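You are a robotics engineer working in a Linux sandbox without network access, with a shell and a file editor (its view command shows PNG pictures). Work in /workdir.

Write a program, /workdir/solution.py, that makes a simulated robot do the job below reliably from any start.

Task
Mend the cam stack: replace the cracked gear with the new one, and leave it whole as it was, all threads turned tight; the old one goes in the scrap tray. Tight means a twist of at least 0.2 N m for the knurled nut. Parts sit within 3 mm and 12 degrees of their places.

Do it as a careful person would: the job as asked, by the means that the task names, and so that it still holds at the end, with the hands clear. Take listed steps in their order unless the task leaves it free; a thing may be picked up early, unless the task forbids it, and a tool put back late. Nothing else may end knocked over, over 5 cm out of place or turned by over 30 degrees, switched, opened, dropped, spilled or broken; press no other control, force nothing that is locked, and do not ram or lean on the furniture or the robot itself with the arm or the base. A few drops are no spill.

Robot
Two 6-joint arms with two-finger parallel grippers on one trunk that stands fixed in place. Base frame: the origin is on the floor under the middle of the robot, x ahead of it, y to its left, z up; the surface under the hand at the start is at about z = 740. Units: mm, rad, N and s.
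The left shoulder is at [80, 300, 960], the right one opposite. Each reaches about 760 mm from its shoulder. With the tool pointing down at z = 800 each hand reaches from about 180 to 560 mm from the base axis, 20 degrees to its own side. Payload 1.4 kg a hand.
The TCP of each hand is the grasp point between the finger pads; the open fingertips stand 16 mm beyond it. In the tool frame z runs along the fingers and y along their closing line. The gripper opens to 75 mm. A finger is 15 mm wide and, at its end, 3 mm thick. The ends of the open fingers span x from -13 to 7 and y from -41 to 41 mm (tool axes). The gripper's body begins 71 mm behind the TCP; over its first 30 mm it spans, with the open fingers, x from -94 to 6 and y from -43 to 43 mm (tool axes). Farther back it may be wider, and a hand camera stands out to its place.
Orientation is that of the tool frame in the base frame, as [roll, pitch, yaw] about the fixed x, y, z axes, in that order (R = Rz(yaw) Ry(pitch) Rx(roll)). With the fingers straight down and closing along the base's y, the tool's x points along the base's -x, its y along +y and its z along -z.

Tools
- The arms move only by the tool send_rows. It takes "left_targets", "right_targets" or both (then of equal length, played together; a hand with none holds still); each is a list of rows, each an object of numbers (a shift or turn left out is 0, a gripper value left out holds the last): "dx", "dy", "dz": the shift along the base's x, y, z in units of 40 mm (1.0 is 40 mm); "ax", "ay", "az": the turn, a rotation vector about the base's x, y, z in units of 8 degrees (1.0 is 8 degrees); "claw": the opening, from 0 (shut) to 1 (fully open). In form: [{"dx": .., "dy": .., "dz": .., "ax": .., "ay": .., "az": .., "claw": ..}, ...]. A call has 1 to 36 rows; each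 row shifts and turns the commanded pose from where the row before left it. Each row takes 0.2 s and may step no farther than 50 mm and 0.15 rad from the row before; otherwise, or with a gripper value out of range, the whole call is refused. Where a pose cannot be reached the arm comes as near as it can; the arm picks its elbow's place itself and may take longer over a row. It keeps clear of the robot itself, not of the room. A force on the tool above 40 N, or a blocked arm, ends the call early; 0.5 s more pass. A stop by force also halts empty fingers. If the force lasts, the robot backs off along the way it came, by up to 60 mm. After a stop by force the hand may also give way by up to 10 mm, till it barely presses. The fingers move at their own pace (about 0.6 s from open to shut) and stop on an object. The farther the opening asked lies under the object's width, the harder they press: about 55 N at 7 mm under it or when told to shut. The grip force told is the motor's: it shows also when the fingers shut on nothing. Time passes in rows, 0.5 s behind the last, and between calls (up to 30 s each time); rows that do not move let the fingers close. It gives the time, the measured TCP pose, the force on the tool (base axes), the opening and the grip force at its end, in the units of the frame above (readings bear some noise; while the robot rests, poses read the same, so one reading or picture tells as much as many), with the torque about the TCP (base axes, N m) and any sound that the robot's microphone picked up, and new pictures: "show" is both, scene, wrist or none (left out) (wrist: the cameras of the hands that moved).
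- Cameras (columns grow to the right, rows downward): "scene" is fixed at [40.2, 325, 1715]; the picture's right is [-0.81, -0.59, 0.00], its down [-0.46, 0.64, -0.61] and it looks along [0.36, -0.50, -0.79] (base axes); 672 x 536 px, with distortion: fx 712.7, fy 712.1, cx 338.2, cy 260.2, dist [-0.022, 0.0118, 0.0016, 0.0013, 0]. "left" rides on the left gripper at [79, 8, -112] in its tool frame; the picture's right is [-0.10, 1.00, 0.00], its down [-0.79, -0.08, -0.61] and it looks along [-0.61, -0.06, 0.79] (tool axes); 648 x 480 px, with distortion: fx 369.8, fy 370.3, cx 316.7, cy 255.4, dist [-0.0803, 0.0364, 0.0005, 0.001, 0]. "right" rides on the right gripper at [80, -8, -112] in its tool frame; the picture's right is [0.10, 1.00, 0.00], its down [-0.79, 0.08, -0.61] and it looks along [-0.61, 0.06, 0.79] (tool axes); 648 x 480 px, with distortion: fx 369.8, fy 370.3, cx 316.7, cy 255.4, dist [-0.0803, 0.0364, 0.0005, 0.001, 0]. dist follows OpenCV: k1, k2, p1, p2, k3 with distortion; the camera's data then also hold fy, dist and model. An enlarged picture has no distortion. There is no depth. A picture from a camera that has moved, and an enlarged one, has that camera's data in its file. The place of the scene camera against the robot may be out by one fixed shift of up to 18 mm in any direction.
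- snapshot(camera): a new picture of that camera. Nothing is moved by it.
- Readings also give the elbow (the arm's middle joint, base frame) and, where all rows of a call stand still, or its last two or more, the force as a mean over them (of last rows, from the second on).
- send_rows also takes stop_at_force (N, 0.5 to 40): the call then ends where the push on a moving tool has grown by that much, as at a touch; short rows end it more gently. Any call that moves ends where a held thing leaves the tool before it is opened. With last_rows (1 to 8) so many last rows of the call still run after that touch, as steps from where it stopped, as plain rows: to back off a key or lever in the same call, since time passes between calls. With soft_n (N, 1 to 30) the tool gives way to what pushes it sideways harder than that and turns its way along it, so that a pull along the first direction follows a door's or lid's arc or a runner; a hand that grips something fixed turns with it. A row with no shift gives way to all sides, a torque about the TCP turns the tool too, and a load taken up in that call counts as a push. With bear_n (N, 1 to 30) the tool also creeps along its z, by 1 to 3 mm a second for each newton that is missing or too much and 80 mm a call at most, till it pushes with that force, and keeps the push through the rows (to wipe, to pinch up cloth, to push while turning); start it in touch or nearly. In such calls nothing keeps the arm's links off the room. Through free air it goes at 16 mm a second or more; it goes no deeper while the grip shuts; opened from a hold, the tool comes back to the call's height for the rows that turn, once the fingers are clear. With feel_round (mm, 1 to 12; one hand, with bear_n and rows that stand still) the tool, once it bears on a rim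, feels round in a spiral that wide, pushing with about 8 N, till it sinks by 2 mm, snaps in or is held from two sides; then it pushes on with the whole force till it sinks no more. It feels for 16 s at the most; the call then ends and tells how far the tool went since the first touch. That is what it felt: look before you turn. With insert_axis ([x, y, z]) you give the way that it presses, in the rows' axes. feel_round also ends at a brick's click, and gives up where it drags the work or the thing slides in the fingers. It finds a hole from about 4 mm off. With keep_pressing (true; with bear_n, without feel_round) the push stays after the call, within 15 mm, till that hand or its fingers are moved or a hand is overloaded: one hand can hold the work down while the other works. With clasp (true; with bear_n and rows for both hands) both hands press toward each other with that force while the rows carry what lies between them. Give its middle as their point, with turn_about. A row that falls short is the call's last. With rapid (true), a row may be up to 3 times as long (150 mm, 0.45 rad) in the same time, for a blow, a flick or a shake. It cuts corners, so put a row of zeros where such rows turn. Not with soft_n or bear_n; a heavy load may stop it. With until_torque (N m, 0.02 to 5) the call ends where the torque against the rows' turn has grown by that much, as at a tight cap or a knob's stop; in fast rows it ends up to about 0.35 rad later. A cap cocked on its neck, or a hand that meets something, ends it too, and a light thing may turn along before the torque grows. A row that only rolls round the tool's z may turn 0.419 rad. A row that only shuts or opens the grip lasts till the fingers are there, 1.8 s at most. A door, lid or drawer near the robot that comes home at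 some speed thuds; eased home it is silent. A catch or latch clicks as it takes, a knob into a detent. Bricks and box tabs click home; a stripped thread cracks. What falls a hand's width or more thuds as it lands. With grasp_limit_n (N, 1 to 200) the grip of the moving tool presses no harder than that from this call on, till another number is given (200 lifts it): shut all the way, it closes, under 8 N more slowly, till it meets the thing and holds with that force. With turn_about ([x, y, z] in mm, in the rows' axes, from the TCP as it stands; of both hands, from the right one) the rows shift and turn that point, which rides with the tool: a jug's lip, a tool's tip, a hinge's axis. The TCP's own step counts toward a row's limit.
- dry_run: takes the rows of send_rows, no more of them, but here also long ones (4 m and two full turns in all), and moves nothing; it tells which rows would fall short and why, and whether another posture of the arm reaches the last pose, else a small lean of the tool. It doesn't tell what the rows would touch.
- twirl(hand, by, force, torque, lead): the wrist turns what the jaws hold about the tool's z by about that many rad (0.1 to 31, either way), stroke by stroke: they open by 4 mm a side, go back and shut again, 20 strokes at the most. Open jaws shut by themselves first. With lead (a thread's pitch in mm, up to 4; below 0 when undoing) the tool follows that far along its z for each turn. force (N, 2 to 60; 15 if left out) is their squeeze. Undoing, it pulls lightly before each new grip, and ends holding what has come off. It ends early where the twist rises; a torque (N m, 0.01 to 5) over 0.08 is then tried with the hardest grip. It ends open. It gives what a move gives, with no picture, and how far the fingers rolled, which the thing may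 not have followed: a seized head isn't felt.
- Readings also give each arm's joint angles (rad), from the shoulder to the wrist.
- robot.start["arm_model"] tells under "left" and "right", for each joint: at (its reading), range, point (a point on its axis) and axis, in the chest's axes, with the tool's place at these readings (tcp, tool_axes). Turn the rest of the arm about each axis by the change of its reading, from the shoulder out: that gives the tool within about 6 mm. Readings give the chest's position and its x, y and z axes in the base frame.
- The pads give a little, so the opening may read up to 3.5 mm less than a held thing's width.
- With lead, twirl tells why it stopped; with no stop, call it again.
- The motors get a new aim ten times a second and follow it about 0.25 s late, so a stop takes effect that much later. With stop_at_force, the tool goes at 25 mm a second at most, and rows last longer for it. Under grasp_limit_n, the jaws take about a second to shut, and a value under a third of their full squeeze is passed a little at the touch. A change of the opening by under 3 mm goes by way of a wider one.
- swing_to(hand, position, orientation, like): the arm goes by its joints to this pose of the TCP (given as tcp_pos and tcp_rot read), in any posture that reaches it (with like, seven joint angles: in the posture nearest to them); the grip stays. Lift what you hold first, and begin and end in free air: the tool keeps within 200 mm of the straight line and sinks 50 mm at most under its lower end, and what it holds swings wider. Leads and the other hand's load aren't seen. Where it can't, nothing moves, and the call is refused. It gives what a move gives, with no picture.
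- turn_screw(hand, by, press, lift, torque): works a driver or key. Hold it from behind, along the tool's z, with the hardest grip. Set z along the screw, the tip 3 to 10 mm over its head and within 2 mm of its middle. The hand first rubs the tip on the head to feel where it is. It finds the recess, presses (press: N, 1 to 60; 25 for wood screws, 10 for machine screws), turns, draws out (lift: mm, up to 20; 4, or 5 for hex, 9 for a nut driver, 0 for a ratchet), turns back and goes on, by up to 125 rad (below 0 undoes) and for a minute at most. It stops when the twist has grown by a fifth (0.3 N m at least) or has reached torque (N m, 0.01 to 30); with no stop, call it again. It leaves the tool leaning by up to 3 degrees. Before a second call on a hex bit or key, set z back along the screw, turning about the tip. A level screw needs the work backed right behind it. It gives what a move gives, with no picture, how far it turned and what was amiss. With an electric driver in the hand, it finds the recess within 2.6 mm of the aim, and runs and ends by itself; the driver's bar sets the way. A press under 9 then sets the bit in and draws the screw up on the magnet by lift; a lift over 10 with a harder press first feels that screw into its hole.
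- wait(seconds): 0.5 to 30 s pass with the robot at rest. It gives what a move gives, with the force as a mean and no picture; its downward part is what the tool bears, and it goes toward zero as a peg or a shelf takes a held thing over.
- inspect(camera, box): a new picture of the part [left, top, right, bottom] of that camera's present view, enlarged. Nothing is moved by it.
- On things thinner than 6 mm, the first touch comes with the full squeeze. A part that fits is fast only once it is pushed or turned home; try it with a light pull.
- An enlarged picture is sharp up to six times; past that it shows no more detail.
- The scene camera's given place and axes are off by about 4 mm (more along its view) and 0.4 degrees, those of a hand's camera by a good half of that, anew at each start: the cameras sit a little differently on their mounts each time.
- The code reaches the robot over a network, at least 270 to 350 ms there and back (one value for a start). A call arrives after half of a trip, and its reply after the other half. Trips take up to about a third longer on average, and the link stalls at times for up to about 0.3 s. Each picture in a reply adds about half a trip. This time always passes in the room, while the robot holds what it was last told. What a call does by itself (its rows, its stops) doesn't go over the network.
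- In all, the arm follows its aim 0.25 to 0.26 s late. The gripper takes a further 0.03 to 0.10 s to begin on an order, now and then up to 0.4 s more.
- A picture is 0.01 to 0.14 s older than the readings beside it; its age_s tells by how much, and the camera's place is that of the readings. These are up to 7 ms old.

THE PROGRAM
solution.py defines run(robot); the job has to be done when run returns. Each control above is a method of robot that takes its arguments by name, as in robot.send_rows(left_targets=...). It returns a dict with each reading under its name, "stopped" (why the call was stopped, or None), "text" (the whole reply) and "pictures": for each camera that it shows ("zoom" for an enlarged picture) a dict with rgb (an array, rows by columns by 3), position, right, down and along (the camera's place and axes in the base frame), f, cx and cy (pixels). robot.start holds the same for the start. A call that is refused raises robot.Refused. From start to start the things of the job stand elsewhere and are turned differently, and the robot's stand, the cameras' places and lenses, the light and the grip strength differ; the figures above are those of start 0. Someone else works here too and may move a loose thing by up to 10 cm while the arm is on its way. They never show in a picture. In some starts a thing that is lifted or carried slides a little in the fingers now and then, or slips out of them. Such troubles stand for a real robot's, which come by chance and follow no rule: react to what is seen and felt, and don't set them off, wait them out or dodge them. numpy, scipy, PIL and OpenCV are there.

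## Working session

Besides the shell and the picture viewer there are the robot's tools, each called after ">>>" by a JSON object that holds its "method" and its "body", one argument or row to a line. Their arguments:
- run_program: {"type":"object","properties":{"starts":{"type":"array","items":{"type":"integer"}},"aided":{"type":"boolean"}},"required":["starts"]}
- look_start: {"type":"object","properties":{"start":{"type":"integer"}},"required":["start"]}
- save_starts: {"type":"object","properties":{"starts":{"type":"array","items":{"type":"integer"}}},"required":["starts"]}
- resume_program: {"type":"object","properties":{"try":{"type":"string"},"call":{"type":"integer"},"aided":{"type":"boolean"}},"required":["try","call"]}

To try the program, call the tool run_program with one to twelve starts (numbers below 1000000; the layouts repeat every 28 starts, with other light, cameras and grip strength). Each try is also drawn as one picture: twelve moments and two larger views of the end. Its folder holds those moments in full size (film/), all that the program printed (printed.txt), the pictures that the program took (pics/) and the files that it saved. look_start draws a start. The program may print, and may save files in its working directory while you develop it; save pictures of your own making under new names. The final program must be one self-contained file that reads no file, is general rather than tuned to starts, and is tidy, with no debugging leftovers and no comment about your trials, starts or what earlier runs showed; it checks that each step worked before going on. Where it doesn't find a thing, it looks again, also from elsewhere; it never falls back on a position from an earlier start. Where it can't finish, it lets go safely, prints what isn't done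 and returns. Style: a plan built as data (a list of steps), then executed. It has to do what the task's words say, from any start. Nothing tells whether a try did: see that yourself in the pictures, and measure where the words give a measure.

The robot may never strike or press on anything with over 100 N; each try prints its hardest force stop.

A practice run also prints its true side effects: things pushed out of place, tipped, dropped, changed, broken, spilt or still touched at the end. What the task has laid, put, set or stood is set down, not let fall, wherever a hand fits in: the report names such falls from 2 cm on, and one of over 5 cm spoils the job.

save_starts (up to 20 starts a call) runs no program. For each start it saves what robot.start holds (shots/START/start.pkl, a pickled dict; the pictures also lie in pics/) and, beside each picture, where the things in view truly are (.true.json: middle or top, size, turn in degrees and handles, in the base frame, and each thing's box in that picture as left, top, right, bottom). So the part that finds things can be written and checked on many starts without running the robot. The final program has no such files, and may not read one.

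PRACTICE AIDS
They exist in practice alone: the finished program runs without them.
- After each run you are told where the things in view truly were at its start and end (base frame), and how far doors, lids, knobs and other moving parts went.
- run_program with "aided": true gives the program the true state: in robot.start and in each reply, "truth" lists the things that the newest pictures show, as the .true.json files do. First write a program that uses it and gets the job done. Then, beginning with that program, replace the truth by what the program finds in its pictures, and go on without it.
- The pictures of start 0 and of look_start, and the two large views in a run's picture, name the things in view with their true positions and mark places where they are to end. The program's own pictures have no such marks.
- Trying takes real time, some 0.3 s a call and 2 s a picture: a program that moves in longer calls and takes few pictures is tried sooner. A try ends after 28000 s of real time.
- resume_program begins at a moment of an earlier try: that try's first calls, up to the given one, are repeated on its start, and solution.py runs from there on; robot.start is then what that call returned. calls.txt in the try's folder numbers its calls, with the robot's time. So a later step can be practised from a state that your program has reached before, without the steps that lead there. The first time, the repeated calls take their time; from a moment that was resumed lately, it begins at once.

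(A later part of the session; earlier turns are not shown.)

```bash
cd /workdir && grep -a -A45 "=== 23 straight" runs/018_start29/out.txt | cut -c1-260; grep -a -B28 "^TIGHT" runs/018_start29/out.txt | cut -c1-200
```

```text
=== 23 straighten the cams  call 624 t 1034 wall 1609
  625 t1037 send n9 claw 63  -> tip [  1.   -3.4 884.9] h -35.2 lean 9.7 lead [-0.2  1.2  1.1] gap 62.2 F [2. 1. 0.] Mz -0.04 
  626 t1038 send n2   -> tip [ -3.2   0.3 865.6] h -35.2 lean 10.0 lead [ 0.  -0.1 -3.4] gap 62.2 F [1. 0. 2.] Mz 0.02 
  627 look
       learn base y [-0.6 -0.1  0.1] [0.2 0.2] n 124 share 0.92 tip moved [0.3 0.  0.2] 
  628 t1040 send n4   -> tip [ -0.7   2.1 843.8] h -52.0 lean 10.0 lead [ 0.7 -2.1 -3.2] gap 62.2 F [-0. -1.  1.] Mz 0.04 
  629 t1042 send n2   -> tip [ -2.1  -1.  842.3] h -52.8 lean 9.8 lead [ 1.9 -1.5  3.3] gap 62.2 F [1. 1. 1.] Mz 0.00 
  630 t1043 send n2   -> tip [  2.9   0.3 848. ] h -53.3 lean 10.3 lead [ 1.7 -0.5  2.1] gap 62.2 F [-4. -1. -1.] Mz 0.03 
  631 t1045 send n3   -> tip [  1.3   0.6 844.9] h -52.8 lean 10.0 lead [-1.3 -1.  -1.6] gap 62.2 F [-1. -0.  1.] Mz 0.00 
  632 t1046 send n2   -> tip [ -1.   -0.5 843. ] h -52.8 lean 9.9 lead [-1.6 -1.3  0.2] gap 62.2 F [ 1.  1. -1.] Mz 0.00 
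  633 t1048 send n2 claw 0 {'grasp_limit_n': 35} -> tip [  0.4   0.5 842.8] h -52.9 lean 9.9 lead [-2.9 -2.5  0.4] gap 45.3 F [2. 0. 0.] Mz 0.12 
  634 t1050 send n4   -> tip [  0.3   0.1 843.4] h -33.6 lean 9.8 lead [ 0.4 -0.9 -0.7] gap 45.3 F [ 2.  1. -0.] Mz -0.12 
  635 t1051 send n2 claw 63  -> tip [  0.5  -0.3 842. ] h -32.7 lean 9.9 lead [ 0.2 -0.5  0.8] gap 62.1 F [-4. -2. -0.] Mz -0.03 
  636 t1054 send n27 claw 41  -> tip [-21.   -9.6 875.6] h 14.1 lean 4.2 lead [0. 0. 0.] gap 39.6 F [-2. -1.  1.] Mz 0.01 stopped in row 12 (right hand): the held thing left the tool; the commanded pose is now the measured one
straighten the cams: stopped in row 12 (right hand): the held thing left the tool; the commanded pose is now the measured one
  637 t1056 send n2 claw 68  -> tip [-21.6  -9.4 875.3] h 14.1 lean 4.2 lead [ 0.6 -0.2  0.4] gap 67.8 F [ 0. -0. -0.] Mz 0.04 
  638 t1059 send n10 claw 63  -> tip [ -3.5   3.6 883.3] h -34.0 lean 9.5 lead [ 2.3 -1.3  2.7] gap 62.8 F [ 0. -0. -0.] Mz -0.02 
  639 t1060 send n2   -> tip [  0.9   2.1 868.6] h -34.9 lean 10.2 lead [ 0.7 -3.6 -4.1] gap 62.8 F [0. 0. 0.] Mz 0.04 
  640 look
       learn base y [-0.5 -0.3 -0.2] [0.2 0.2] n 102 share 0.86 tip moved [0.3 0.2 0.3] 
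  641 t1063 send n5   -> tip [  1.   -3.3 842.4] h -18.4 lean 10.0 lead [-0.6 -0.5 -2.2] gap 62.8 F [ 4.  3. -1.] Mz -0.05 
  642 t1064 send n3   -> tip [  0.5  -1.4 845.3] h -17.8 lean 9.7 lead [1.1 1.  3.8] gap 62.8 F [-1.  0. -1.] Mz -0.01 
  643 t1066 send n2   -> tip [  0.2  -0.7 843.1] h -17.9 lean 10.2 lead [0.2 0.9 2.5] gap 62.8 F [2. 1. 0.] Mz 0.02 
  644 t1067 send n2   -> tip [  0.8   0.4 847.2] h -17.5 lean 10.1 lead [-0.6  0.5 -2.4] gap 62.8 F [-2. -1.  0.] Mz -0.01 
  645 t1068 send n2   -> tip [ -1.8   0.2 842.3] h -17.9 lean 9.8 lead [ 0.3  0.1 -1.7] gap 62.8 F [1. 1. 2.] Mz -0.04 
  646 t1070 send n2 claw 0 {'grasp_limit_n': 35} -> tip [ -0.8   1.4 842. ] h -18.4 lean 9.8 lead [-0.6 -1.4 -1.3] gap 45.1 F [ 0. -1. -0.] Mz -0.10 
  647 t1072 send n4   -> tip [ -0.2   2.4 842.2] h -36.6 lean 10.2 lead [-0.5  0.7 -0.3] gap 45.1 F [2. 0. 1.] Mz 0.13 
  648 t1073 send n2 claw 63  -> tip [ -1.9   2.  842.5] h -37.2 lean 10.0 lead [ 1.4  0.4 -0.6] gap 62.9 F [-2. -1. -0.] Mz 0.05 
  649 t1077 send n28 claw 41  -> tip [-21.2  -7.4 873.1] h 7.8 lean 4.4 lead [0. 0. 0.] gap 42.9 F [4. 2. 2.] Mz 0.00 stopped in row 12 (right hand): the held thing left the tool; the commanded pose is now the measured one
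straighten the cams: stopped in row 12 (right hand): the held thing left the tool; the commanded pose is now the measured one
  650 t1079 send n2 claw 68  -> tip [-22.3  -7.6 871.4] h 7.9 lean 4.4 lead [1.  0.2 1.8] gap 68.0 F [-0. -0.  0.] Mz 0.04 
  651 t1081 send n9 claw 63  -> tip [ -5.2   3.4 879.2] h -34.0 lean 9.2 lead [ 3.9 -1.1  6.7] gap 62.2 F [ 1.  0. -0.] Mz 0.02 
  652 t1083 send n2   -> tip [  1.8  -0.8 868.5] h -35.4 lean 10.0 lead [ 1.6 -0.5  0.1] gap 62.2 F [-0.  0.  1.] Mz 0.00 
  653 look
       learn base y [-0.4 -0.1 -0.3] [-0.  -0.1] n 110 share 0.90 tip moved [ 0.3 -0.   0.3] 
  654 t1085 send n5   -> tip [  1.9  -2.6 844.6] h -20.4 lean 10.2 lead [-0.3  1.6 -0.3] gap 62.2 F [-1. -0.  0.] Mz -0.03 
  655 t1086 send n2   -> tip [ -0.9  -0.2 842.1] h -19.3 lean 9.9 lead [1.6 2.3 6.5] gap 62.2 F [ 2. -0.  0.] Mz -0.03 
  656 t1088 send n2   -> tip [  1.1   0.9 846.8] h -20.0 lean 10.2 lead [1.9 1.3 6.4] gap 62.2 F [ 1. -0. -1.] Mz 0.04 
  657 t1089 send n3   -> tip [ -1.   -0.1 843.4] h -19.7 lean 10.0 lead [-0.  -0.2  0.4] gap 62.2 F [ 0.  0. -0.] Mz 0.00 
  658 t1091 send n2 claw 0 {'grasp_limit_n': 35} -> tip [ -0.5   1.4 842.5] h -19.7 lean 9.9 lead [-0.5 -1.6  1.3] gap 45.1 F [-2.  0. -1.] Mz -0.06 
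  659 t1093 send n4   -> tip [  0.3   2.2 842.7] h -35.7 lean 10.3 lead [-0.8  0.7 -0.2] gap 45.1 F [2. 0. 2.] Mz 0.10 
  660 t1094 send n2 claw 63  -> tip [ -1.8   1.9 840.6] h -36.3 lean 10.0 lead [1.2 0.9 1.9] gap 63.1 F [1. 1. 0.] Mz 0.01 
  661 t1098 send n27 claw 41  -> tip [-21.4  -6.9 865.2] h 9.3 lean 4.6 lead [0. 0. 0.] gap 44.5 F [3. 2. 1.] Mz 0.04 stopped in row 11 (right hand): the held thing left the tool; the commanded pose is now the measured one
straighten the cams: stopped in row 11 (right hand): the held thing left the tool; the commanded pose is now the measured one
  662 t1100 send n2 claw 68  -> tip [-23.   -7.7 862.3] h 9.2 lean 4.0 lead [1.  1.6 2.9] gap 68.5 F [-1.  0.  1.] Mz 0.02 
  663 t1102 send n9 claw 63  -> tip [ -4.8   0.5 878.5] h -34.9 lean 8.4 lead [3.6 1.1 7.4] gap 62.4 F [-3. -1. -0.] Mz 0.02 
  610 t1016 send n2   -> tip [ -1.3   0.9 862.7] h -33.7 lean 8.1 lead [ 1.3 -1.  -0.1] gap 24.5 F [ 0. -0.  0.] Mz 0.16 
     S -164 -103 -108 -97 -92 -92 -92 -92 -91 xyz 0,0,865 0,0,854 0,-2,845 0,-1,835
  611 t1017 send n2   -> tip [ -1.2   0.9 862.7] h -37.2 lean 8.2 lead [ 1.3 -1.   0. ] gap 24.5 F [ 0. -1. -1.] Mz 0.18 
     S -167 -104 -108 -98 -92 -92 -92 -92 -91 xyz 0,0,865 0,0,854 0,-2,845 0,-1,835
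  612 t1019 send n2   -> tip [ -1.1   1.1 862.7] h -40.7 lean 8.0 lead [ 1.1 -1.1  0. ] gap 24.5 F [ 0. -0.  1.] Mz 0.21 
     S -170 -105 -108 -98 -92 -92 -92 -92 -91 xyz 0,0,865 0,0,854 0,-2,845 0,-1,835
  613 t1020 send n2   -> tip [ -0.9   1.2 862.6] h -44.0 lean 8.2 lead [ 1.  -1.2  0.1] gap 24.5 F [0. 1. 1.] Mz 0.25 
     S -174 -106 -109 -98 -93 -92 -92 -92 -91 xyz 0,0,865 0,0,854 0,-2,845 0,-1,835
  614 t1021 send n2   -> tip [ -1.    1.2 862.9] h -47.4 lean 8.0 lead [ 1.  -1.3 -0.3] gap 24.5 F [-0. -0.  1.] Mz 0.22 
     S -177 -106 -109 -98 -93 -92 -92 -92 -91 xyz 0,0,865 0,0,854 0,-2,845 0,-1,835
  615 t1022 send n2   -> tip [ -0.8   1.1 862.9] h -50.8 lean 8.1 lead [ 0.8 -1.2 -0. ] gap 24.5 F [-1. -1. -1.] Mz 0.19 
     S 180 -107 -109 -98 -93 -92 -92 -92 -91 xyz 0,0,865 0,0,854 0,-2,845 0,-1,835
  616 t1024 send n2   -> tip [ -0.7   1.3 862.8] h -54.4 lean 8.2 lead [ 0.8 -1.4  0.1] gap 24.5 F [ 0.  0. -0.] Mz 0.23 
     S 176 -108 -109 -98 -93 -92 -92 -92 -91 xyz 0,0,865 0,0,854 0,-2,845 0,-1,835
  617 t1025 send n2   -> tip [ -0.9   1.3 862.7] h -57.7 lean 8.1 lead [ 0.9 -1.4  0.1] gap 24.5 F [-1.  0.  0.] Mz 0.21 
     S 173 -108 -109 -98 -93 -92 -92 -92 -91 xyz 0,0,865 0,0,854 0,-2,845 0,-1,835
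  618 t1026 send n2   -> tip [ -0.7   1.5 862.7] h -61.1 lean 8.1 lead [ 0.7 -1.5 -0. ] gap 24.5 F [ 1. -0.  0.] Mz 0.22 
     S 169 -109 -109 -98 -93 -92 -92 -92 -91 xyz 0,0,865 0,0,853 0,-2,845 0,-1,835
  619 t1028 send n2   -> tip [ -0.3   1.5 862.7] h -64.3 lean 8.1 lead [ 0.3 -1.6 -0. ] gap 24.5 F [-1. -0.  1.] Mz 0.23 
     S 166 -110 -109 -98 -93 -92 -92 -92 -91 xyz 0,0,865 0,0,853 0,-2,845 0,-1,835
  620 t1029 send n2   -> tip [ -0.3   1.6 862.8] h -67.8 lean 8.1 lead [ 0.3 -1.7 -0.2] gap 24.5 F [2. 1. 1.] Mz 0.25 
     S 163 -111 -110 -98 -93 -92 -92 -92 -91 xyz 0,0,865 0,0,853 0,-2,845 0,-1,835
  621 t1030 send n2   -> tip [ -0.1   1.6 862.7] h -71.1 lean 8.1 lead [ 0.2 -1.7  0. ] gap 24.5 F [1. 0. 1.] Mz 0.22 
     S 160 -112 -109 -98 -93 -92 -92 -92 -91 xyz 0,0,865 0,0,853 0,-2,845 0,-1,835
  622 t1031 send n2   -> tip [ -0.3   1.8 862.6] h -73.6 lean 8.0 lead [ 0.4 -1.9  0. ] gap 24.5 F [1. 1. 2.] Mz 0.43 
     S 159 -112 -109 -98 -93 -92 -92 -92 -91 xyz 0,0,865 0,0,853 0,-2,845 0,-1,835
  623 t1032 send n1   -> tip [ -0.3   1.8 862.6] h -73.6 lean 8.0 lead [ 0.4 -1.9  0. ] gap 24.5 F [3. 0. 1.] Mz 0.43 
  624 t1034 send n2 claw 41  -> tip [ -0.6   1.1 861.1] h -75.9 lean 8.1 lead [ 0.6 -1.2  1.6] gap 41.5 F [ 1. -1.  1.] Mz 0.02 
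TIGHT 159 -111 -108 -97 -92 -92 -92 -92 -91 xyz 0,0,865 0,0,854 0,-2,845 0,0,835
```

```bash
cd /workdir; wc -l src/*; cat src/a_geo.py src/b_parts.py
```

```text
  124 src/a_geo.py
  107 src/b_parts.py
  276 src/c_vision.py
  156 src/d_arm.py
  619 src/e_job.py
 1282 total
from copy import copy
from dataclasses import dataclass

import cv2
import numpy as np
from scipy.spatial.transform import Rotation

inv, norm, rad = np.linalg.inv, np.linalg.norm, np.radians


# ---------------------------------------------------------------- geometry

def pose(p=(0, 0, 0), R=np.eye(3)):
    T = np.eye(4)
    T[:3, :3], T[:3, 3] = R, p
    return T


def turn(v):
    return cv2.Rodrigues(np.array(v, float))[0]


def turn_of(R):
    return Rotation.from_matrix(R).as_rotvec()


def euler(degrees):
    return Rotation.from_euler("xyz", degrees, degrees=True).as_matrix()


def apply(T, P):
    return np.asarray(P, float) @ T[:3, :3].T + T[:3, 3]


def nudged(T, d):
    """T shifted by d[:3] and turned by d[3:], both in its own axes."""
    return T @ pose(d[:3], turn(d[3:]))


def offset(A, B):
    """The nudge that takes A to B."""
    D = inv(A) @ B
    return np.r_[D[:3, 3], turn_of(D[:3, :3])]


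def wrap(degrees):
    return (degrees + 180) % 360 - 180


def flat(x, y, z, yaw=0):
    return pose((x, y, z), euler((0, 0, yaw)))


def yaw_of(T):
    return np.degrees(np.arctan2(T[1, 0], T[0, 0]))


def tilt_of(T):
    return np.degrees(np.arccos(np.clip(T[2, 2], -1, 1)))


def hand_axes(heading, lean):
    """Fingers down, the camera looking along heading, the fingertips leaning that way by lean."""
    return euler((0, -lean, heading)) @ np.diag([-1.0, 1, -1])


def between(A, B, share):
    return pose(A[:3, 3] + share * (B[:3, 3] - A[:3, 3]),
                turn(share * turn_of(B[:3, :3] @ A[:3, :3].T)) @ A[:3, :3])


def jacobian(f, x, steps):
    y = f(x)
    return np.array([(f(x + d) - y) / s for d, s in zip(np.diag(steps), steps)]).T


class Links:
    """Kinematics of one arm: a swivel, three parallel joints, a side joint and a roll."""
    JOINTS = [0, 1, 3, 4, 5, 6]

    def __init__(self, start, hand):
        model = start["arm_model"][hand]
        q, self.range, point = (np.array(model[k])[self.JOINTS] for k in ("at", "range", "point"))
        self.base = np.round(start["chest position"]) + [*point[0, :2], point[1, 2]]
        plane = (point - [*point[0, :2], point[1, 2]]) @ turn((0, 0, q[0]))
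        upper, fore = np.diff(plane[1:4, ::2], axis=0)
        self.shoulder, self.upper, self.fore = plane[1, 0], norm(upper), norm(fore)
        self.bend = np.arctan2(*fore) - q[1] - q[2]
        self.wrist = (plane[4, ::2] - plane[3, ::2]) @ [np.sin(q[1:4].sum()), np.cos(q[1:4].sum())]
        self.tool = np.zeros(3)
        T = self.forward(q)
        self.tool = (np.round(start["chest position"]) + model["tcp"] - T[:3, 3]) @ T[:3, :3]

    def forward(self, q):
        a = np.array([q[1], q[1] + q[2] + self.bend, q[1] + q[2] + q[3]])
        lengths = np.array([self.upper, self.fore, self.wrist])
        swivel = turn((0, 0, q[0]))
        R = swivel @ turn((0, a[2], 0)) @ turn((q[4] - np.pi / 2, 0, 0)) @ turn((0, 0, q[5]))
        wrist = swivel @ [self.shoulder + lengths @ np.sin(a), 0, lengths @ np.cos(a)]
        return pose(self.base + wrist + R @ self.tool, R)

    def inverse(self, T):
        """The joint angles with the elbow up; a pose too far off gives a straight arm."""
        w = T[:3, 3] - T[:3, :3] @ self.tool - self.base
        swivel = np.arctan2(w[1], w[0])
        R = turn((0, 0, -swivel)) @ T[:3, :3]
        pitch = np.arctan2(R[0, 2], R[2, 2]) % (2 * np.pi)
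        u = np.hypot(w[0], w[1]) - self.shoulder - self.wrist * np.sin(pitch)
        v = w[2] - self.wrist * np.cos(pitch)
        elbow = np.arccos(np.clip((u * u + v * v - self.upper ** 2 - self.fore ** 2)
                                  / (2 * self.upper * self.fore), -1, 1))
        lift = np.arctan2(u, v) - np.arctan2(self.fore * np.sin(elbow),
                                             self.upper + self.fore * np.cos(elbow))
        return np.array([swivel, lift, elbow - self.bend, pitch - lift - elbow + self.bend,
                         np.pi / 2 - np.arcsin(R[1, 2]), np.arctan2(R[1, 0], R[1, 1])])

    def margin(self, q):
        """Degrees left before a joint's end or a straight elbow."""
        return np.degrees(min(*(q - self.range[:, 0]), *(self.range[:, 1] - q), q[2] + self.bend - 0.35))

    def within(self, q):
        low, high = self.range[:, 0] + rad(2.5), self.range[:, 1] - rad(2.5)
        low[2] = 0.39 - self.bend
        return np.clip(q, low, high)


# ---------------------------------------------------------------- the kit
# The stack's frame has the base's axes, its origin on the floor under the shaft, the key toward -x.
# A part's frame lies in the middle of its top face, its keyway toward -x.

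TABLE, BASE_TOP, BOSS, POST_TOP = 740.0, 748.0, 774.0, 794.0
KEY_TOP, SHOULDER, THREAD_TOP, STUD_TOP = 848.0, 858.0, 865.0, 873.0
PITCH = 1.2
KIT_BORDER = 240.0
MAT, METAL = np.array([124.0, 139.0, 111.0]), (160, 156, 150)


def loop(points, z=0.0):
    """A closed line in a level plane, with its inside to the left."""
    return np.c_[points, np.full(len(points), z)]


def circle(radius, z=0.0, count=60):
    angles = np.arange(count) * 2 * np.pi / count
    return loop(np.c_[np.cos(angles) * radius, np.sin(angles) * radius], z)


def oblong(x, y, corner):
    ring = circle(1, count=24) @ turn((0, 0, -0.13))
    return corner * ring + np.sign(ring) * (x - corner, y - corner, 0)


def lobed(radii, lobes, phase=0.0, profile=()):
    """A rim that goes from each lobe (0, 1) down to the next hollow (1, 0) by the profile's points."""
    angles = np.arange(0, 360, 0.5)
    share = np.interp(abs(wrap((angles - phase) * lobes)) / 180, *zip((0, 1), *profile, (1, 0)))
    return circle(np.interp(share, (0, 1), radii), count=len(angles))


def box(x, y, z):
    return np.array([(a, b, c) for a in x for b in y for c in z], float)


def tube(radius, low, high):
    return np.r_[circle(radius, low, 16), circle(radius, high, 16)]


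def sampled(line, step):
    """Points along an open line, and its direction at each."""
    along = np.r_[0, np.cumsum(norm(np.diff(line, axis=0), axis=1))]
    s = np.arange(step / 2, along[-1], step)
    P, before, after = (np.array([np.interp(s + d, along, c) for c in line.T]).T for d in (0, -step / 3, step / 3))
    return P, (after - before) / norm(after - before, axis=1)[:, None]


def closed(line):
    return np.r_[line, line[:1]]


@dataclass(eq=False)
class Shape:
    """A flat thing: its colour in half shade, how deep its wall shows, the rim of its top, the holes and
    marks on it, and how far it may swing round when it is handled."""
    name: str
    colour: tuple
    height: float
    wall: float
    rim: np.ndarray
    marks: list
    period: float = 360
    yaw_step: float = 3
    swing: float = 15
    shine: float = 0.9

    @property
    def radius(self):
        return norm(self.rim, axis=1).max()

    @property
    def body(self):
        return tube(self.radius + 1, -self.height, 0)

    def edges(self, eye):
        """Points on the edges that show from there, and their directions."""
        step = self.radius / 40
        P, D = sampled(closed(self.rim), step)
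        foot = P - (0, 0, self.wall)
        sight = (eye - foot)[:, :2] / norm((eye - foot)[:, :2], axis=1)[:, None]
        near = (sight[:, 0] * D[:, 1] - sight[:, 1] * D[:, 0] > 0.3) & ((foot[:, :2] * sight).sum(1) > 0)
        near &= self.wall > 0
        lines = [(P, D), (foot[near], D[near]), *(sampled(closed(mark[::-1]), step) for mark in self.marks)]
        return [np.concatenate(column) for column in zip(*lines)]


BASE = loop([(-37, -62), (53, -62), (53, 62), (-37, 62)])
KEYED_HOLE = loop([(-5.9, -2.7), *np.roll(circle(6.5)[:, :2], 25, 0)[:51], (-5.9, 2.7), (-9.3, 2.7), (-9.3, -2.7)])
ARROW = loop([(-16.8, -2.9), (-10.4, 0), (-16.8, 2.9)])

CAMS = [Shape(name + " cam", colour, 10, 7, lobed((20.85, 23.85), *lobes), [KEYED_HOLE, ARROW])
        for name, colour, *lobes in (("red", (125, 37, 33), 9, 30, [(0.375, 1), (0.6, 0)]),
                                     ("blue", (33, 52, 88), 3, 30, [(0.2, 0.92), (0.8, 0.08)]),
                                     ("yellow", (145, 117, 29), 4, 45, [(0.33, 0.87), (0.67, 0.5)]),
                                     ("green", (37, 80, 43), 4, 0, [(0.6, 1), (0.845, 0)]),
                                     ("black", (38, 36, 34), 6, 30),
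                                     ("orange", (132, 64, 26), 5, 54, [(0.44, 1), (0.555, 0)]))]
OLD_GEAR, NEW_GEAR = (Shape(name, colour, 16, 12, lobed((24, 26), 40), [KEYED_HOLE], yaw_step=1.5, swing=4)
                      for name, colour in (("cracked gear", (110, 84, 45)), ("new gear", (165, 160, 147))))
PLATE = Shape("pressure plate", (115, 111, 103), 8, 0, circle(16.8, -1.15, 360), [circle(7, -0.3, 360)],
              yaw_step=360, shine=1.0)
NUT = Shape("knurled nut", (95, 72, 19), 15, 9.7, lobed((12, 13), 20), [circle(4.25)], period=18, shine=1.5)
TRAY = Shape("scrap tray", (165, 48, 43), 22, 22, oblong(54, 44, 8), [], period=180)
```

```bash
cd /workdir; cat src/c_vision.py src/d_arm.py
```

```text
# ---------------------------------------------------------------- vision

MOUNT = pose((79.56, -7.77, -111.8), euler((-37.72, 0, 84.4)))
FINGER = np.array([(16, -6, 2.0), (12, -8.8, 2.58), (4, -16.21, 3.96), (-4, -21.5, 5.35), (-12, -26.7, 6.82),
                   (-28, -37, 13.44), (-44, -47, 20.07), (-64, -60, 29)])   # tool z, far edge x, thickness
FINGER_FRONT, UNDERSIDE, OPEN = 7.49, -63.8, 75.0


def greenness(rgb):
    r, g, b = np.moveaxis(np.log(rgb + 4), -1, 0)
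    return g - (r + b) / 2


def likeness(rgb, colour, shine=0.65):
    """1 for that colour, even if lighter or darker by shine (a logarithm); toward 0 for others."""
    d = np.log((rgb + 10) / np.add(colour, 10))
    light = d.mean(-1)
    return np.exp(-((d - light[..., None]) ** 2).sum(-1) / 0.06 - (light / shine) ** 4)


def is_mat(rgb):
    return (abs(greenness(rgb) - greenness(MAT)) < 0.065) & (likeness(rgb, MAT, 0.9) > 0.1)


def is_metal(rgb):
    return (abs(greenness(rgb) - 0.03) < 0.065) & (likeness(rgb, METAL) > 0.1)


def blurred(image, sigma):
    return cv2.GaussianBlur(image.astype(np.float32), (0, 0), sigma)


def colour_balance(rgb):
    """The gains that give the mat, the largest green thing in view, its own colour."""
    rgb = blurred(rgb, 2)
    green = np.where(rgb.mean(2) > 60, greenness(rgb), 0)
    counts, bins = np.histogram(green, np.arange(0.07, 0.35, 0.01))
    return MAT / rgb[abs(green - bins[np.argmax(counts)] - 0.005) < 0.02].mean(0)


def fingers(gap):
    """For each finger, its cuts from tip to root, each as four corners in the tool's frame."""
    return [[box((x, FINGER_FRONT), side * (gap / 2 + np.array([0, thick])), [z]) for z, x, thick in FINGER]
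            for side in (-1, 1)]


class View:
    """A picture of the hand's camera. T is the camera's pose as far as it is known."""

    def __init__(self, picture, balance):
        self.f = np.array([picture["f"], picture["fy"]])
        self.middle = np.array([picture["cx"], picture["cy"]])
        self.dist = picture["dist"]
        axes = np.array([picture[k] for k in ("right", "down", "along")]).T
        self.T = pose(picture["position"], Rotation.from_matrix(axes).as_matrix())
        self.rgb = blurred(picture["rgb"] * balance, 0.7)

    def pixels(self, X, P):
        C = apply(inv(self.T) @ X, P)
        x, y = np.moveaxis(C[..., :2] / np.maximum(C[..., 2:], 5), -1, 0)
        k1, k2, p1, p2, k3 = self.dist
        r = np.minimum(x * x + y * y, 2)
        g = 1 + r * (k1 + r * (k2 + r * k3))
        return self.middle + self.f * np.stack([x * g + 2 * p1 * x * y + p2 * (r + 2 * x * x),
                                                y * g + 2 * p2 * x * y + p1 * (r + 2 * y * y)], -1)

    def colours(self, uv):
        """NaN outside the picture and where it is hidden."""
        return cv2.remap(self.rgb, uv.astype(np.float32), None, cv2.INTER_LINEAR, borderValue=[np.nan] * 3)

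    def eye(self, X):
        return apply(inv(X), self.T[:3, 3])

    def without(self, X, bodies):
        """The same view less what these convex bodies cover. Both share one T."""
        covered = np.zeros(self.rgb.shape[:2], np.uint8)
        for corners in bodies:
            cv2.fillConvexPoly(covered, cv2.convexHull(self.pixels(X, corners).round().astype(np.int32)), 1)
        view = copy(self)
        view.rgb = np.where(cv2.dilate(covered, np.ones((3, 3)))[..., None], np.float32("nan"), self.rgb)
        return view

    def plan(self, X, reach, scale):
        """The plane z = 0 of X seen from above, columns along x and rows along y."""
        steps = np.arange(-round(reach * scale), round(reach * scale) + 1) / scale
        x, y = np.meshgrid(steps, steps)
        return self.colours(self.pixels(X, np.stack([x, y, 0 * x], -1)))


def any_edge(rgb):
    return norm(rgb[:, 2:] - rgb[:, :-2], axis=2) / (rgb[:, 1:-1].mean(2) + 30) / 1.25


def finger_edge(rgb):
    grey = rgb.mean(2)
    return (grey[:, 2:] - grey[:, :-2]) / 150 * (np.roll(grey, 6, 1)[:, 1:-1] < 90)


def base_edge(rgb):
    green = greenness(rgb)
    found = np.roll(is_metal(rgb), 7, 1) & np.roll(abs(green - greenness(MAT)) < 0.065, -7, 1)
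    return 3 * (green[:, 2:] - green[:, :-2]) * cv2.dilate(found.astype(np.uint8), np.ones((1, 9)))[:, 1:-1]


def seek_edges(view, X, P, D, reach, strength):
    """Across each model edge, the place of the picture's edge: (shown, found, pixels, normals)."""
    uv = view.pixels(X, P)
    t = view.pixels(X, P + 0.1 * D) - uv
    normal = np.c_[-t[:, 1], t[:, 0]] / norm(t, axis=1)[:, None]
    s = np.arange(-reach - 4.5, reach + 4.6, 0.5)
    rgb = view.colours(uv[:, None] + normal[:, None] * s[:, None])
    value, s = np.maximum(np.nan_to_num(strength(rgb)), 0), s[1:-1]
    peak = 8 + np.argmax((value * np.exp(-(s / reach) ** 2 / 2))[:, 8:-8], axis=1)
    window = peak[:, None] + np.arange(-4, 5)
    near = np.take_along_axis(value, window, 1)
    weight = np.maximum(near - near[:, 4:5] / 2, 1e-9)
    shown = ~np.isnan(rgb[:, len(s) // 2 - 4:len(s) // 2 + 7, 0]).any(1)
    found = (near[:, 4] > 0.03) & (near[:, 4] >= near[:, 3:6].max(1))
    found &= ~np.isnan(np.take_along_axis(rgb[..., 0], window + 1, 1)).any(1)
    return shown, found, uv + normal * ((weight * s[window]).sum(1) / weight.sum(1))[:, None], normal


@dataclass
class Fit:
    """A pose that was measured, the covariance of a nudge to it, and how well the edges bear it out."""
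    X: np.ndarray
    cov: np.ndarray
    count: int
    share: float


def fit_edges(view, X0, edges, strength, reaches, spread):
    """Move a model's edges onto the picture's. They may all be off to one side by a hair."""
    eye = view.eye(X0)
    scale = view.f[0] / norm(edges(eye)[0] - eye, axis=1).mean()
    spread = np.r_[spread, 0.1]
    x = np.zeros(7)
    for reach in reaches:
        P, D = edges(view.eye(nudged(X0, x[:6])))
        reach = max(2.0, reach * scale)
        shown, found, uv, normal = seek_edges(view, nudged(X0, x[:6]), P, D, reach, strength)

        def misses(x):
            return ((view.pixels(nudged(X0, x[:6]), P[found]) - uv[found]) * normal[found]).sum(1) + x[6] * scale

        J = jacobian(misses, x, spread / 1000)
        for _ in range(5):
            miss = misses(x)
            weight = 1 / (1 + (4 * miss / reach) ** 2) / max(1, 0.35 * scale) ** 2
            H = J.T * weight @ J + np.diag(spread ** -2)
            x = x - np.linalg.solve(H, J.T * weight @ miss + x / spread ** 2)
    good = abs(misses(x)) < max(1, 0.3 * scale)
    looked_for = (shown & found).sum() + (shown & ~found).sum() / 2
    return Fit(nudged(X0, x[:6]), inv(H)[:6, :6], good.sum(), (good & shown[found]).sum() / max(looked_for, 1))


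def fit_mount(view):
    """The camera's pose on the gripper, from the outlines of the wide open fingers."""
    z, far, thick = FINGER[1:-1].T
    lines = []
    for side in (-1, 1):
        lines.append(np.c_[0 * z + FINGER_FRONT, side * (OPEN / 2 + thick), z][::-side])
        lines.append(np.c_[far, 0 * z + side * OPEN / 2, z][:5][::side])
    P, D = (np.concatenate(column) for column in zip(*(sampled(apply(inv(MOUNT), line), 1.5) for line in lines)))
    fit = fit_edges(view, view.T, lambda eye: (P, D), finger_edge, (5, 3, 2, 1, 1), [2.5] * 3 + [0.004] * 3)
    return MOUNT @ inv(fit.X) @ view.T


def base_edges(eye):
    """The outline of the base plate, whose edges are rounded by 2 mm."""
    P, D = sampled(closed(BASE), 2.0)
    straight = norm(P[:, None] - BASE, axis=2).min(1) > 4.5
    P, D = P[straight], D[straight]
    out = np.cross(D, (0, 0, 1))
    axis = P - 2 * out - (0, 0, 2)
    side = np.cross(D, eye - axis)
    side /= norm(side, axis=1)[:, None]
    return axis + 2 * np.where(side[:, 2:] > 0, side, out), D


def fit_base(view, X, reaches=(4, 2.5, 1.5, 1.5)):
    return fit_edges(view, X, base_edges, base_edge, reaches, [15] * 3 + [0.08] * 3)


def drawn(lines, half, scale):
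    """An image of filled lines, each given with its grey, around the origin."""
    image = np.zeros((2 * half + 1, 2 * half + 1), np.uint8)
    for line, grey in lines:
        cv2.fillPoly(image, [np.int32((line[:, :2] * scale + half) * 16)], grey, cv2.LINE_AA, 4)
    return image.astype(np.float32)


def shows(rgb):
    return ~np.isnan(rgb[..., 0])


def summed(image, kernel):
    return cv2.filter2D(image.astype(np.float32), -1, kernel.astype(np.float32), borderType=cv2.BORDER_CONSTANT)


def mean_over(values, shown, kernel, least=0.4):
    """At each place, the mean of the values that show under the kernel."""
    return summed(np.where(shown, values, 0), kernel) / np.maximum(summed(shown, kernel), least * kernel.sum())


def peak_of(score, scale):
    row, column = np.unravel_index(np.argmax(score), score.shape)
    return score[row, column], *(np.array([column, row]) - len(score) // 2) / scale


def spot_base(view, X, reach):
    """The grey plate on the mat with the many-coloured stack over it, anywhere within reach of X."""
    low, high = (view.plan(X @ flat(0, 0, z), reach + 70, 0.5) for z in (0, 70))
    inside, around = (drawn([(BASE + by * np.sign(BASE), grey) for by, grey in zip(band, (1, 0))], 45, 0.5)
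                      for band in ((-2, -22), (16, 4)))
    score = mean_over(is_metal(low), shows(low), inside, 0.6) * mean_over(is_mat(low), shows(low), around, 0.6) ** 2
    score *= blurred(np.where(shows(high), ~is_mat(high) & ~is_metal(high), 0.5), 4)
    score, x, y = peak_of(score, 0.5)
    return X @ flat(x, y, 0), score


def is_free(view, X, radius):
    """Whether nothing but mat shows within radius of X."""
    rgb = view.plan(X, radius, 1)
    disc = (drawn([(circle(radius), 1)], radius, 1) > 0) & shows(rgb)
    return disc.sum() > radius ** 2 and is_mat(rgb)[disc].mean() > 0.97


def grain(image, floor):
    """The direction of edges as two channels of the doubled angle, with strengths up to 1."""
    gx, gy = (np.atleast_3d(cv2.Sobel(image, -1, *d, scale=1 / 8)) for d in ((1, 0), (0, 1)))
    total = (gx * gx + gy * gy).sum(2) + floor ** 2
    return (gx * gx - gy * gy).sum(2) / total, 2 * (gx * gy).sum(2) / total


def spot_part(view, shape, X, reach, turned):
    """The best match of a thing's top in the plane of X, within reach and turned by so many degrees at most."""
    eye = view.eye(X)
    scale = np.clip(0.8 * view.f[0] / norm(eye), 1, 3) if reach < 40 else 1.0
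    wall = shape.wall if reach < 40 and shape is TRAY else 0
    half = round((shape.radius + wall + 3) * scale)
    rgb = view.plan(X, reach + half / scale, scale)
    face = drawn([(0.9 * shape.rim, 1), *((1.2 * mark, 0) for mark in shape.marks)], half, scale)
    colour = np.sqrt(mean_over(likeness(rgb, shape.colour, shape.shine), shows(rgb), face).clip(0))
    field = np.array(grain(blurred(np.log(rgb + 30), 0.8), 0.012))
    shown, field = ~np.isnan(field[0]), np.nan_to_num(field)
    turned = min(turned, shape.period / 2)
    step = shape.yaw_step if reach < 40 else 12
    best = (0, 0, 0, 0)
    for yaw in np.arange(-(turned // step), turned // step + 1) * step:
        rim, *marks = (apply(flat(0, 0, 0, yaw), line) for line in (shape.rim, *shape.marks))
        lines = [(rim + (eye - rim) * wall / (eye[2] + wall), 127), (rim, 255), *((mark, 0) for mark in marks)]
        model = grain(blurred(drawn(lines, half, scale), 0.8), 40)
        weight = np.hypot(*model)
        match = sum(map(summed, field, model)) / np.maximum(summed(shown, weight), weight.sum() / 2)
        best = max(best, (*peak_of((match * colour)[half:-half, half:-half], scale), yaw))
    return X @ flat(best[1], best[2], 0, best[3]), best[0]


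def fit_part(view, shape, X):
    """A thing's pose by its edges. How far off it is, its size tells only roughly."""
    fit = fit_edges(view, X, shape.edges, any_edge, (1.2, 0.8, 0.5), [8, 8, 8, 0.15, 0.15, 0.2])
    eye = view.eye(fit.X)
    doubt = 0.4 * norm(eye) / view.f[0] * eye / shape.radius
    fit.cov[:3, :3] += np.outer(doubt, doubt)
    return fit


def blend(X, spread, fit, loose):
    """X, known to within spread, corrected by a fit. A fit far off means that a loose thing has shifted."""
    d, P = offset(X, fit.X), np.diag(np.square(spread))
    if loose and d @ np.linalg.solve(P + 2 * fit.cov, d) > 18:
        P = P + np.diag([5, 5, 5, 0.15, 0.15, 0]) ** 2
    return nudged(X, P @ np.linalg.solve(P + 2 * fit.cov, d))


# ---------------------------------------------------------------- the arm

HAND = "right"
TIP = np.array([0, 0, 16.0])


class Trouble(Exception):
    """Something went wrong that a new attempt may mend."""


def hand_at(p, heading, lean):
    """The tool's pose with the middle of the fingertips at p."""
    R = hand_axes(heading, lean)
    return pose(p - R @ TIP, R)


def raised(T, by):
    return flat(0, 0, by) @ T


def tip_height(T):
    return apply(T, TIP)[2]


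def heading_of(T):
    return wrap(yaw_of(T) + 180)


class Arm:
    """One arm, moved in the stack's frame. From its pictures it learns how its readings err.

    The errors x are those of a Kalman filter. For each joint: an offset, a slope and a bow over its
    angle, its play, and a rest that fades as it moves. Then the shift to the stack's frame, and a
    nudge to the camera's mount."""
    MIDDLE = rad([25, 40, 70, 70, 90, 30])
    SPREAD = np.r_[0.03, 0.03, 0.04, 0.04, 0.02, 0.02, [0.02] * 5, 0.01, [0.015] * 5, 0.01,
                   0.002, 0.001, 0.001, 0.001, 0.002, 0.002, [0.002] * 6, 200, 200, 2, [0.4] * 3, [0.003] * 3]
    REST = slice(24, 30)
    STICKING = np.array([2.0, 5.5, 5.0, 4.0, 2.5, 3.5]) / 1000

    def __init__(self, robot):
        self.robot, self.links = robot, Links(robot.start, HAND)
        self.x, self.P = np.zeros(len(self.SPREAD)), np.diag(self.SPREAD ** 2)
        self.x[18], self.x[30:32] = -0.004, (-450, 100)
        self.q, self.side, self.strain = self.MIDDLE, np.zeros(6), np.zeros(6)
        self.note(robot.start)
        self.aim = self.read
        picture = robot.start["pictures"][HAND]
        self.balance = colour_balance(picture["rgb"])
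        view = View(picture, self.balance)
        self.told_mount, self.mount = inv(self.read) @ view.T, fit_mount(view)

    def note(self, reply):
        self.gap, self.twist = reply[HAND + "_finger_gap"], reply[HAND + "_torque"][2]
        self.read = pose(reply[HAND + "_tcp_pos"], euler(np.degrees(reply[HAND + "_tcp_rot"])))
        self.passed(self.links.inverse(self.read))

    def passed(self, q):
        fade = np.exp(-norm(q - self.q) / 0.5)
        self.side, self.q = np.clip(self.side + (q - self.q) / 0.004, -1, 1), q
        self.x[self.REST] *= fade
        self.P[self.REST] *= fade
        self.P[:, self.REST] *= fade
        self.P[self.REST, self.REST] += np.diag(self.SPREAD[self.REST] ** 2) * (1 - fade ** 2)

    def errors(self, q, x):
        d = q - self.MIDDLE
        terms = [np.ones(6), np.r_[d[:5], np.sin(d[5])], np.r_[d[:5] ** 2, 1 - np.cos(d[5])], self.side, np.ones(6)]
        return (terms * x[:30].reshape(5, 6)).sum(0)

    def true(self, q, x):
        return pose(x[30:33]) @ self.links.forward(q + self.errors(q, x))

    def tool(self):
        return self.true(self.q, self.x)

    def camera(self, x):
        return nudged(self.true(self.q, x) @ self.mount, x[33:])

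    def joints(self, T):
        """What the joints read when the tool truly is at T."""
        q = self.links.inverse(pose(-self.x[30:33]) @ T)
        return q - self.errors(q - self.errors(q, self.x), self.x)

    def reading(self, T):
        return self.links.forward(self.joints(T))

    def reaches(self, T):
        """Within the joints' ranges and clear of the trunk, which needs more room the more the tool leans."""
        q = self.joints(T)
        read = self.links.forward(q)
        nearest = np.interp(180 - tilt_of(read), (0, 10, 33), (228, 286, 332))
        return self.links.margin(q) > 4 and apply(read, TIP)[0] > nearest

    def view(self, picture=None):
        view = View(picture or self.robot.snapshot(camera=HAND)["pictures"][HAND], self.balance)
        self.read = view.T @ inv(self.told_mount)
        self.passed(self.links.inverse(self.read))
        view.T = self.camera(self.x)
        pieces = [np.r_[a, b] for cuts in fingers(self.gap) for a, b in zip(cuts, cuts[1:])]
        return view.without(self.tool(), [*pieces, box((-100, 12), (-70, 70), (UNDERSIDE + 1, -90))])

    def learn(self, view, fit, X, spread, trusted=False):
        """Take in that a thing which stands at X, to within spread, was seen as in this fit."""
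        seen = inv(view.T) @ fit.X

        def miss(x):
            return offset(X, self.camera(x) @ seen)

        y, J = miss(self.x), jacobian(miss, self.x, self.SPREAD / 1000)
        S = J @ self.P @ J.T + 2 * fit.cov + np.diag(np.square(spread))
        surprise = y @ np.linalg.solve(S, y)
        if surprise < 18 or trusted:
            gain = self.P @ J.T @ inv(S * max(1, surprise / 16))
            self.x, self.P = self.x - gain @ y, self.P - gain @ J @ self.P
            view.T[:] = self.camera(self.x)
            fit.X = view.T @ seen

    def send(self, way, gap=None, **options):
        """Lead the aim through these poses as read, within the joints' ranges. Returns why it stopped, if it did."""
        rows, passes = [] if gap is None else [{"claw": min(gap / OPEN, 1.0)}], []
        for T in way:
            q = self.links.within(self.links.inverse(T))
            T = self.links.forward(q)
            shift, swing = T[:3, 3] - self.aim[:3, 3], turn_of(T[:3, :3] @ self.aim[:3, :3].T)
            count = int(max(norm(shift) / 48, norm(swing) / (0.42 if options.get("rapid") else 0.145))) + 1
            row = dict(zip(("dx", "dy", "dz", "ax", "ay", "az"), (np.r_[shift / 40, swing / rad(8)] / count).tolist()))
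            rows += [row] * count
            passes.append(q)
            self.strain = np.clip(self.strain + (q - self.links.inverse(self.aim)) / self.STICKING, -1, 1)
            self.aim = T
        rows.append({})
        for first in range(0, len(rows), 36):
            reply = self.robot.send_rows(**{HAND + "_targets": rows[first:first + 36]}, **options)
            stopped = reply["stopped"] or next((key for key in reply if "out of reach" in key), None)
            if stopped:
                self.note(reply)
                self.aim, self.strain = self.read, np.zeros(6)
                return stopped
        for q in passes[:-2]:
            self.passed(q)
        self.note(reply)

    def glide(self, goal, step=10.0):
        """Straight to the goal, by step mm a row. The joints stick, so each is aimed somewhat beyond it."""
        q = self.joints(goal)
        need = np.clip((q - self.q) / 0.002, -1, 1)
        lead = self.links.inverse(self.aim) - self.q + self.STICKING * (need - abs(need) * self.strain)
        end = self.links.forward(q + np.clip(lead, -0.03, 0.03))
        count = int(norm(end[:3, 3] - self.aim[:3, 3]) / step) + 1
        return self.send([between(self.aim, end, (k + 1) / count) for k in range(count)])

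    def miss(self, goal):
        return goal[:3, 3] - self.tool()[:3, 3]
```

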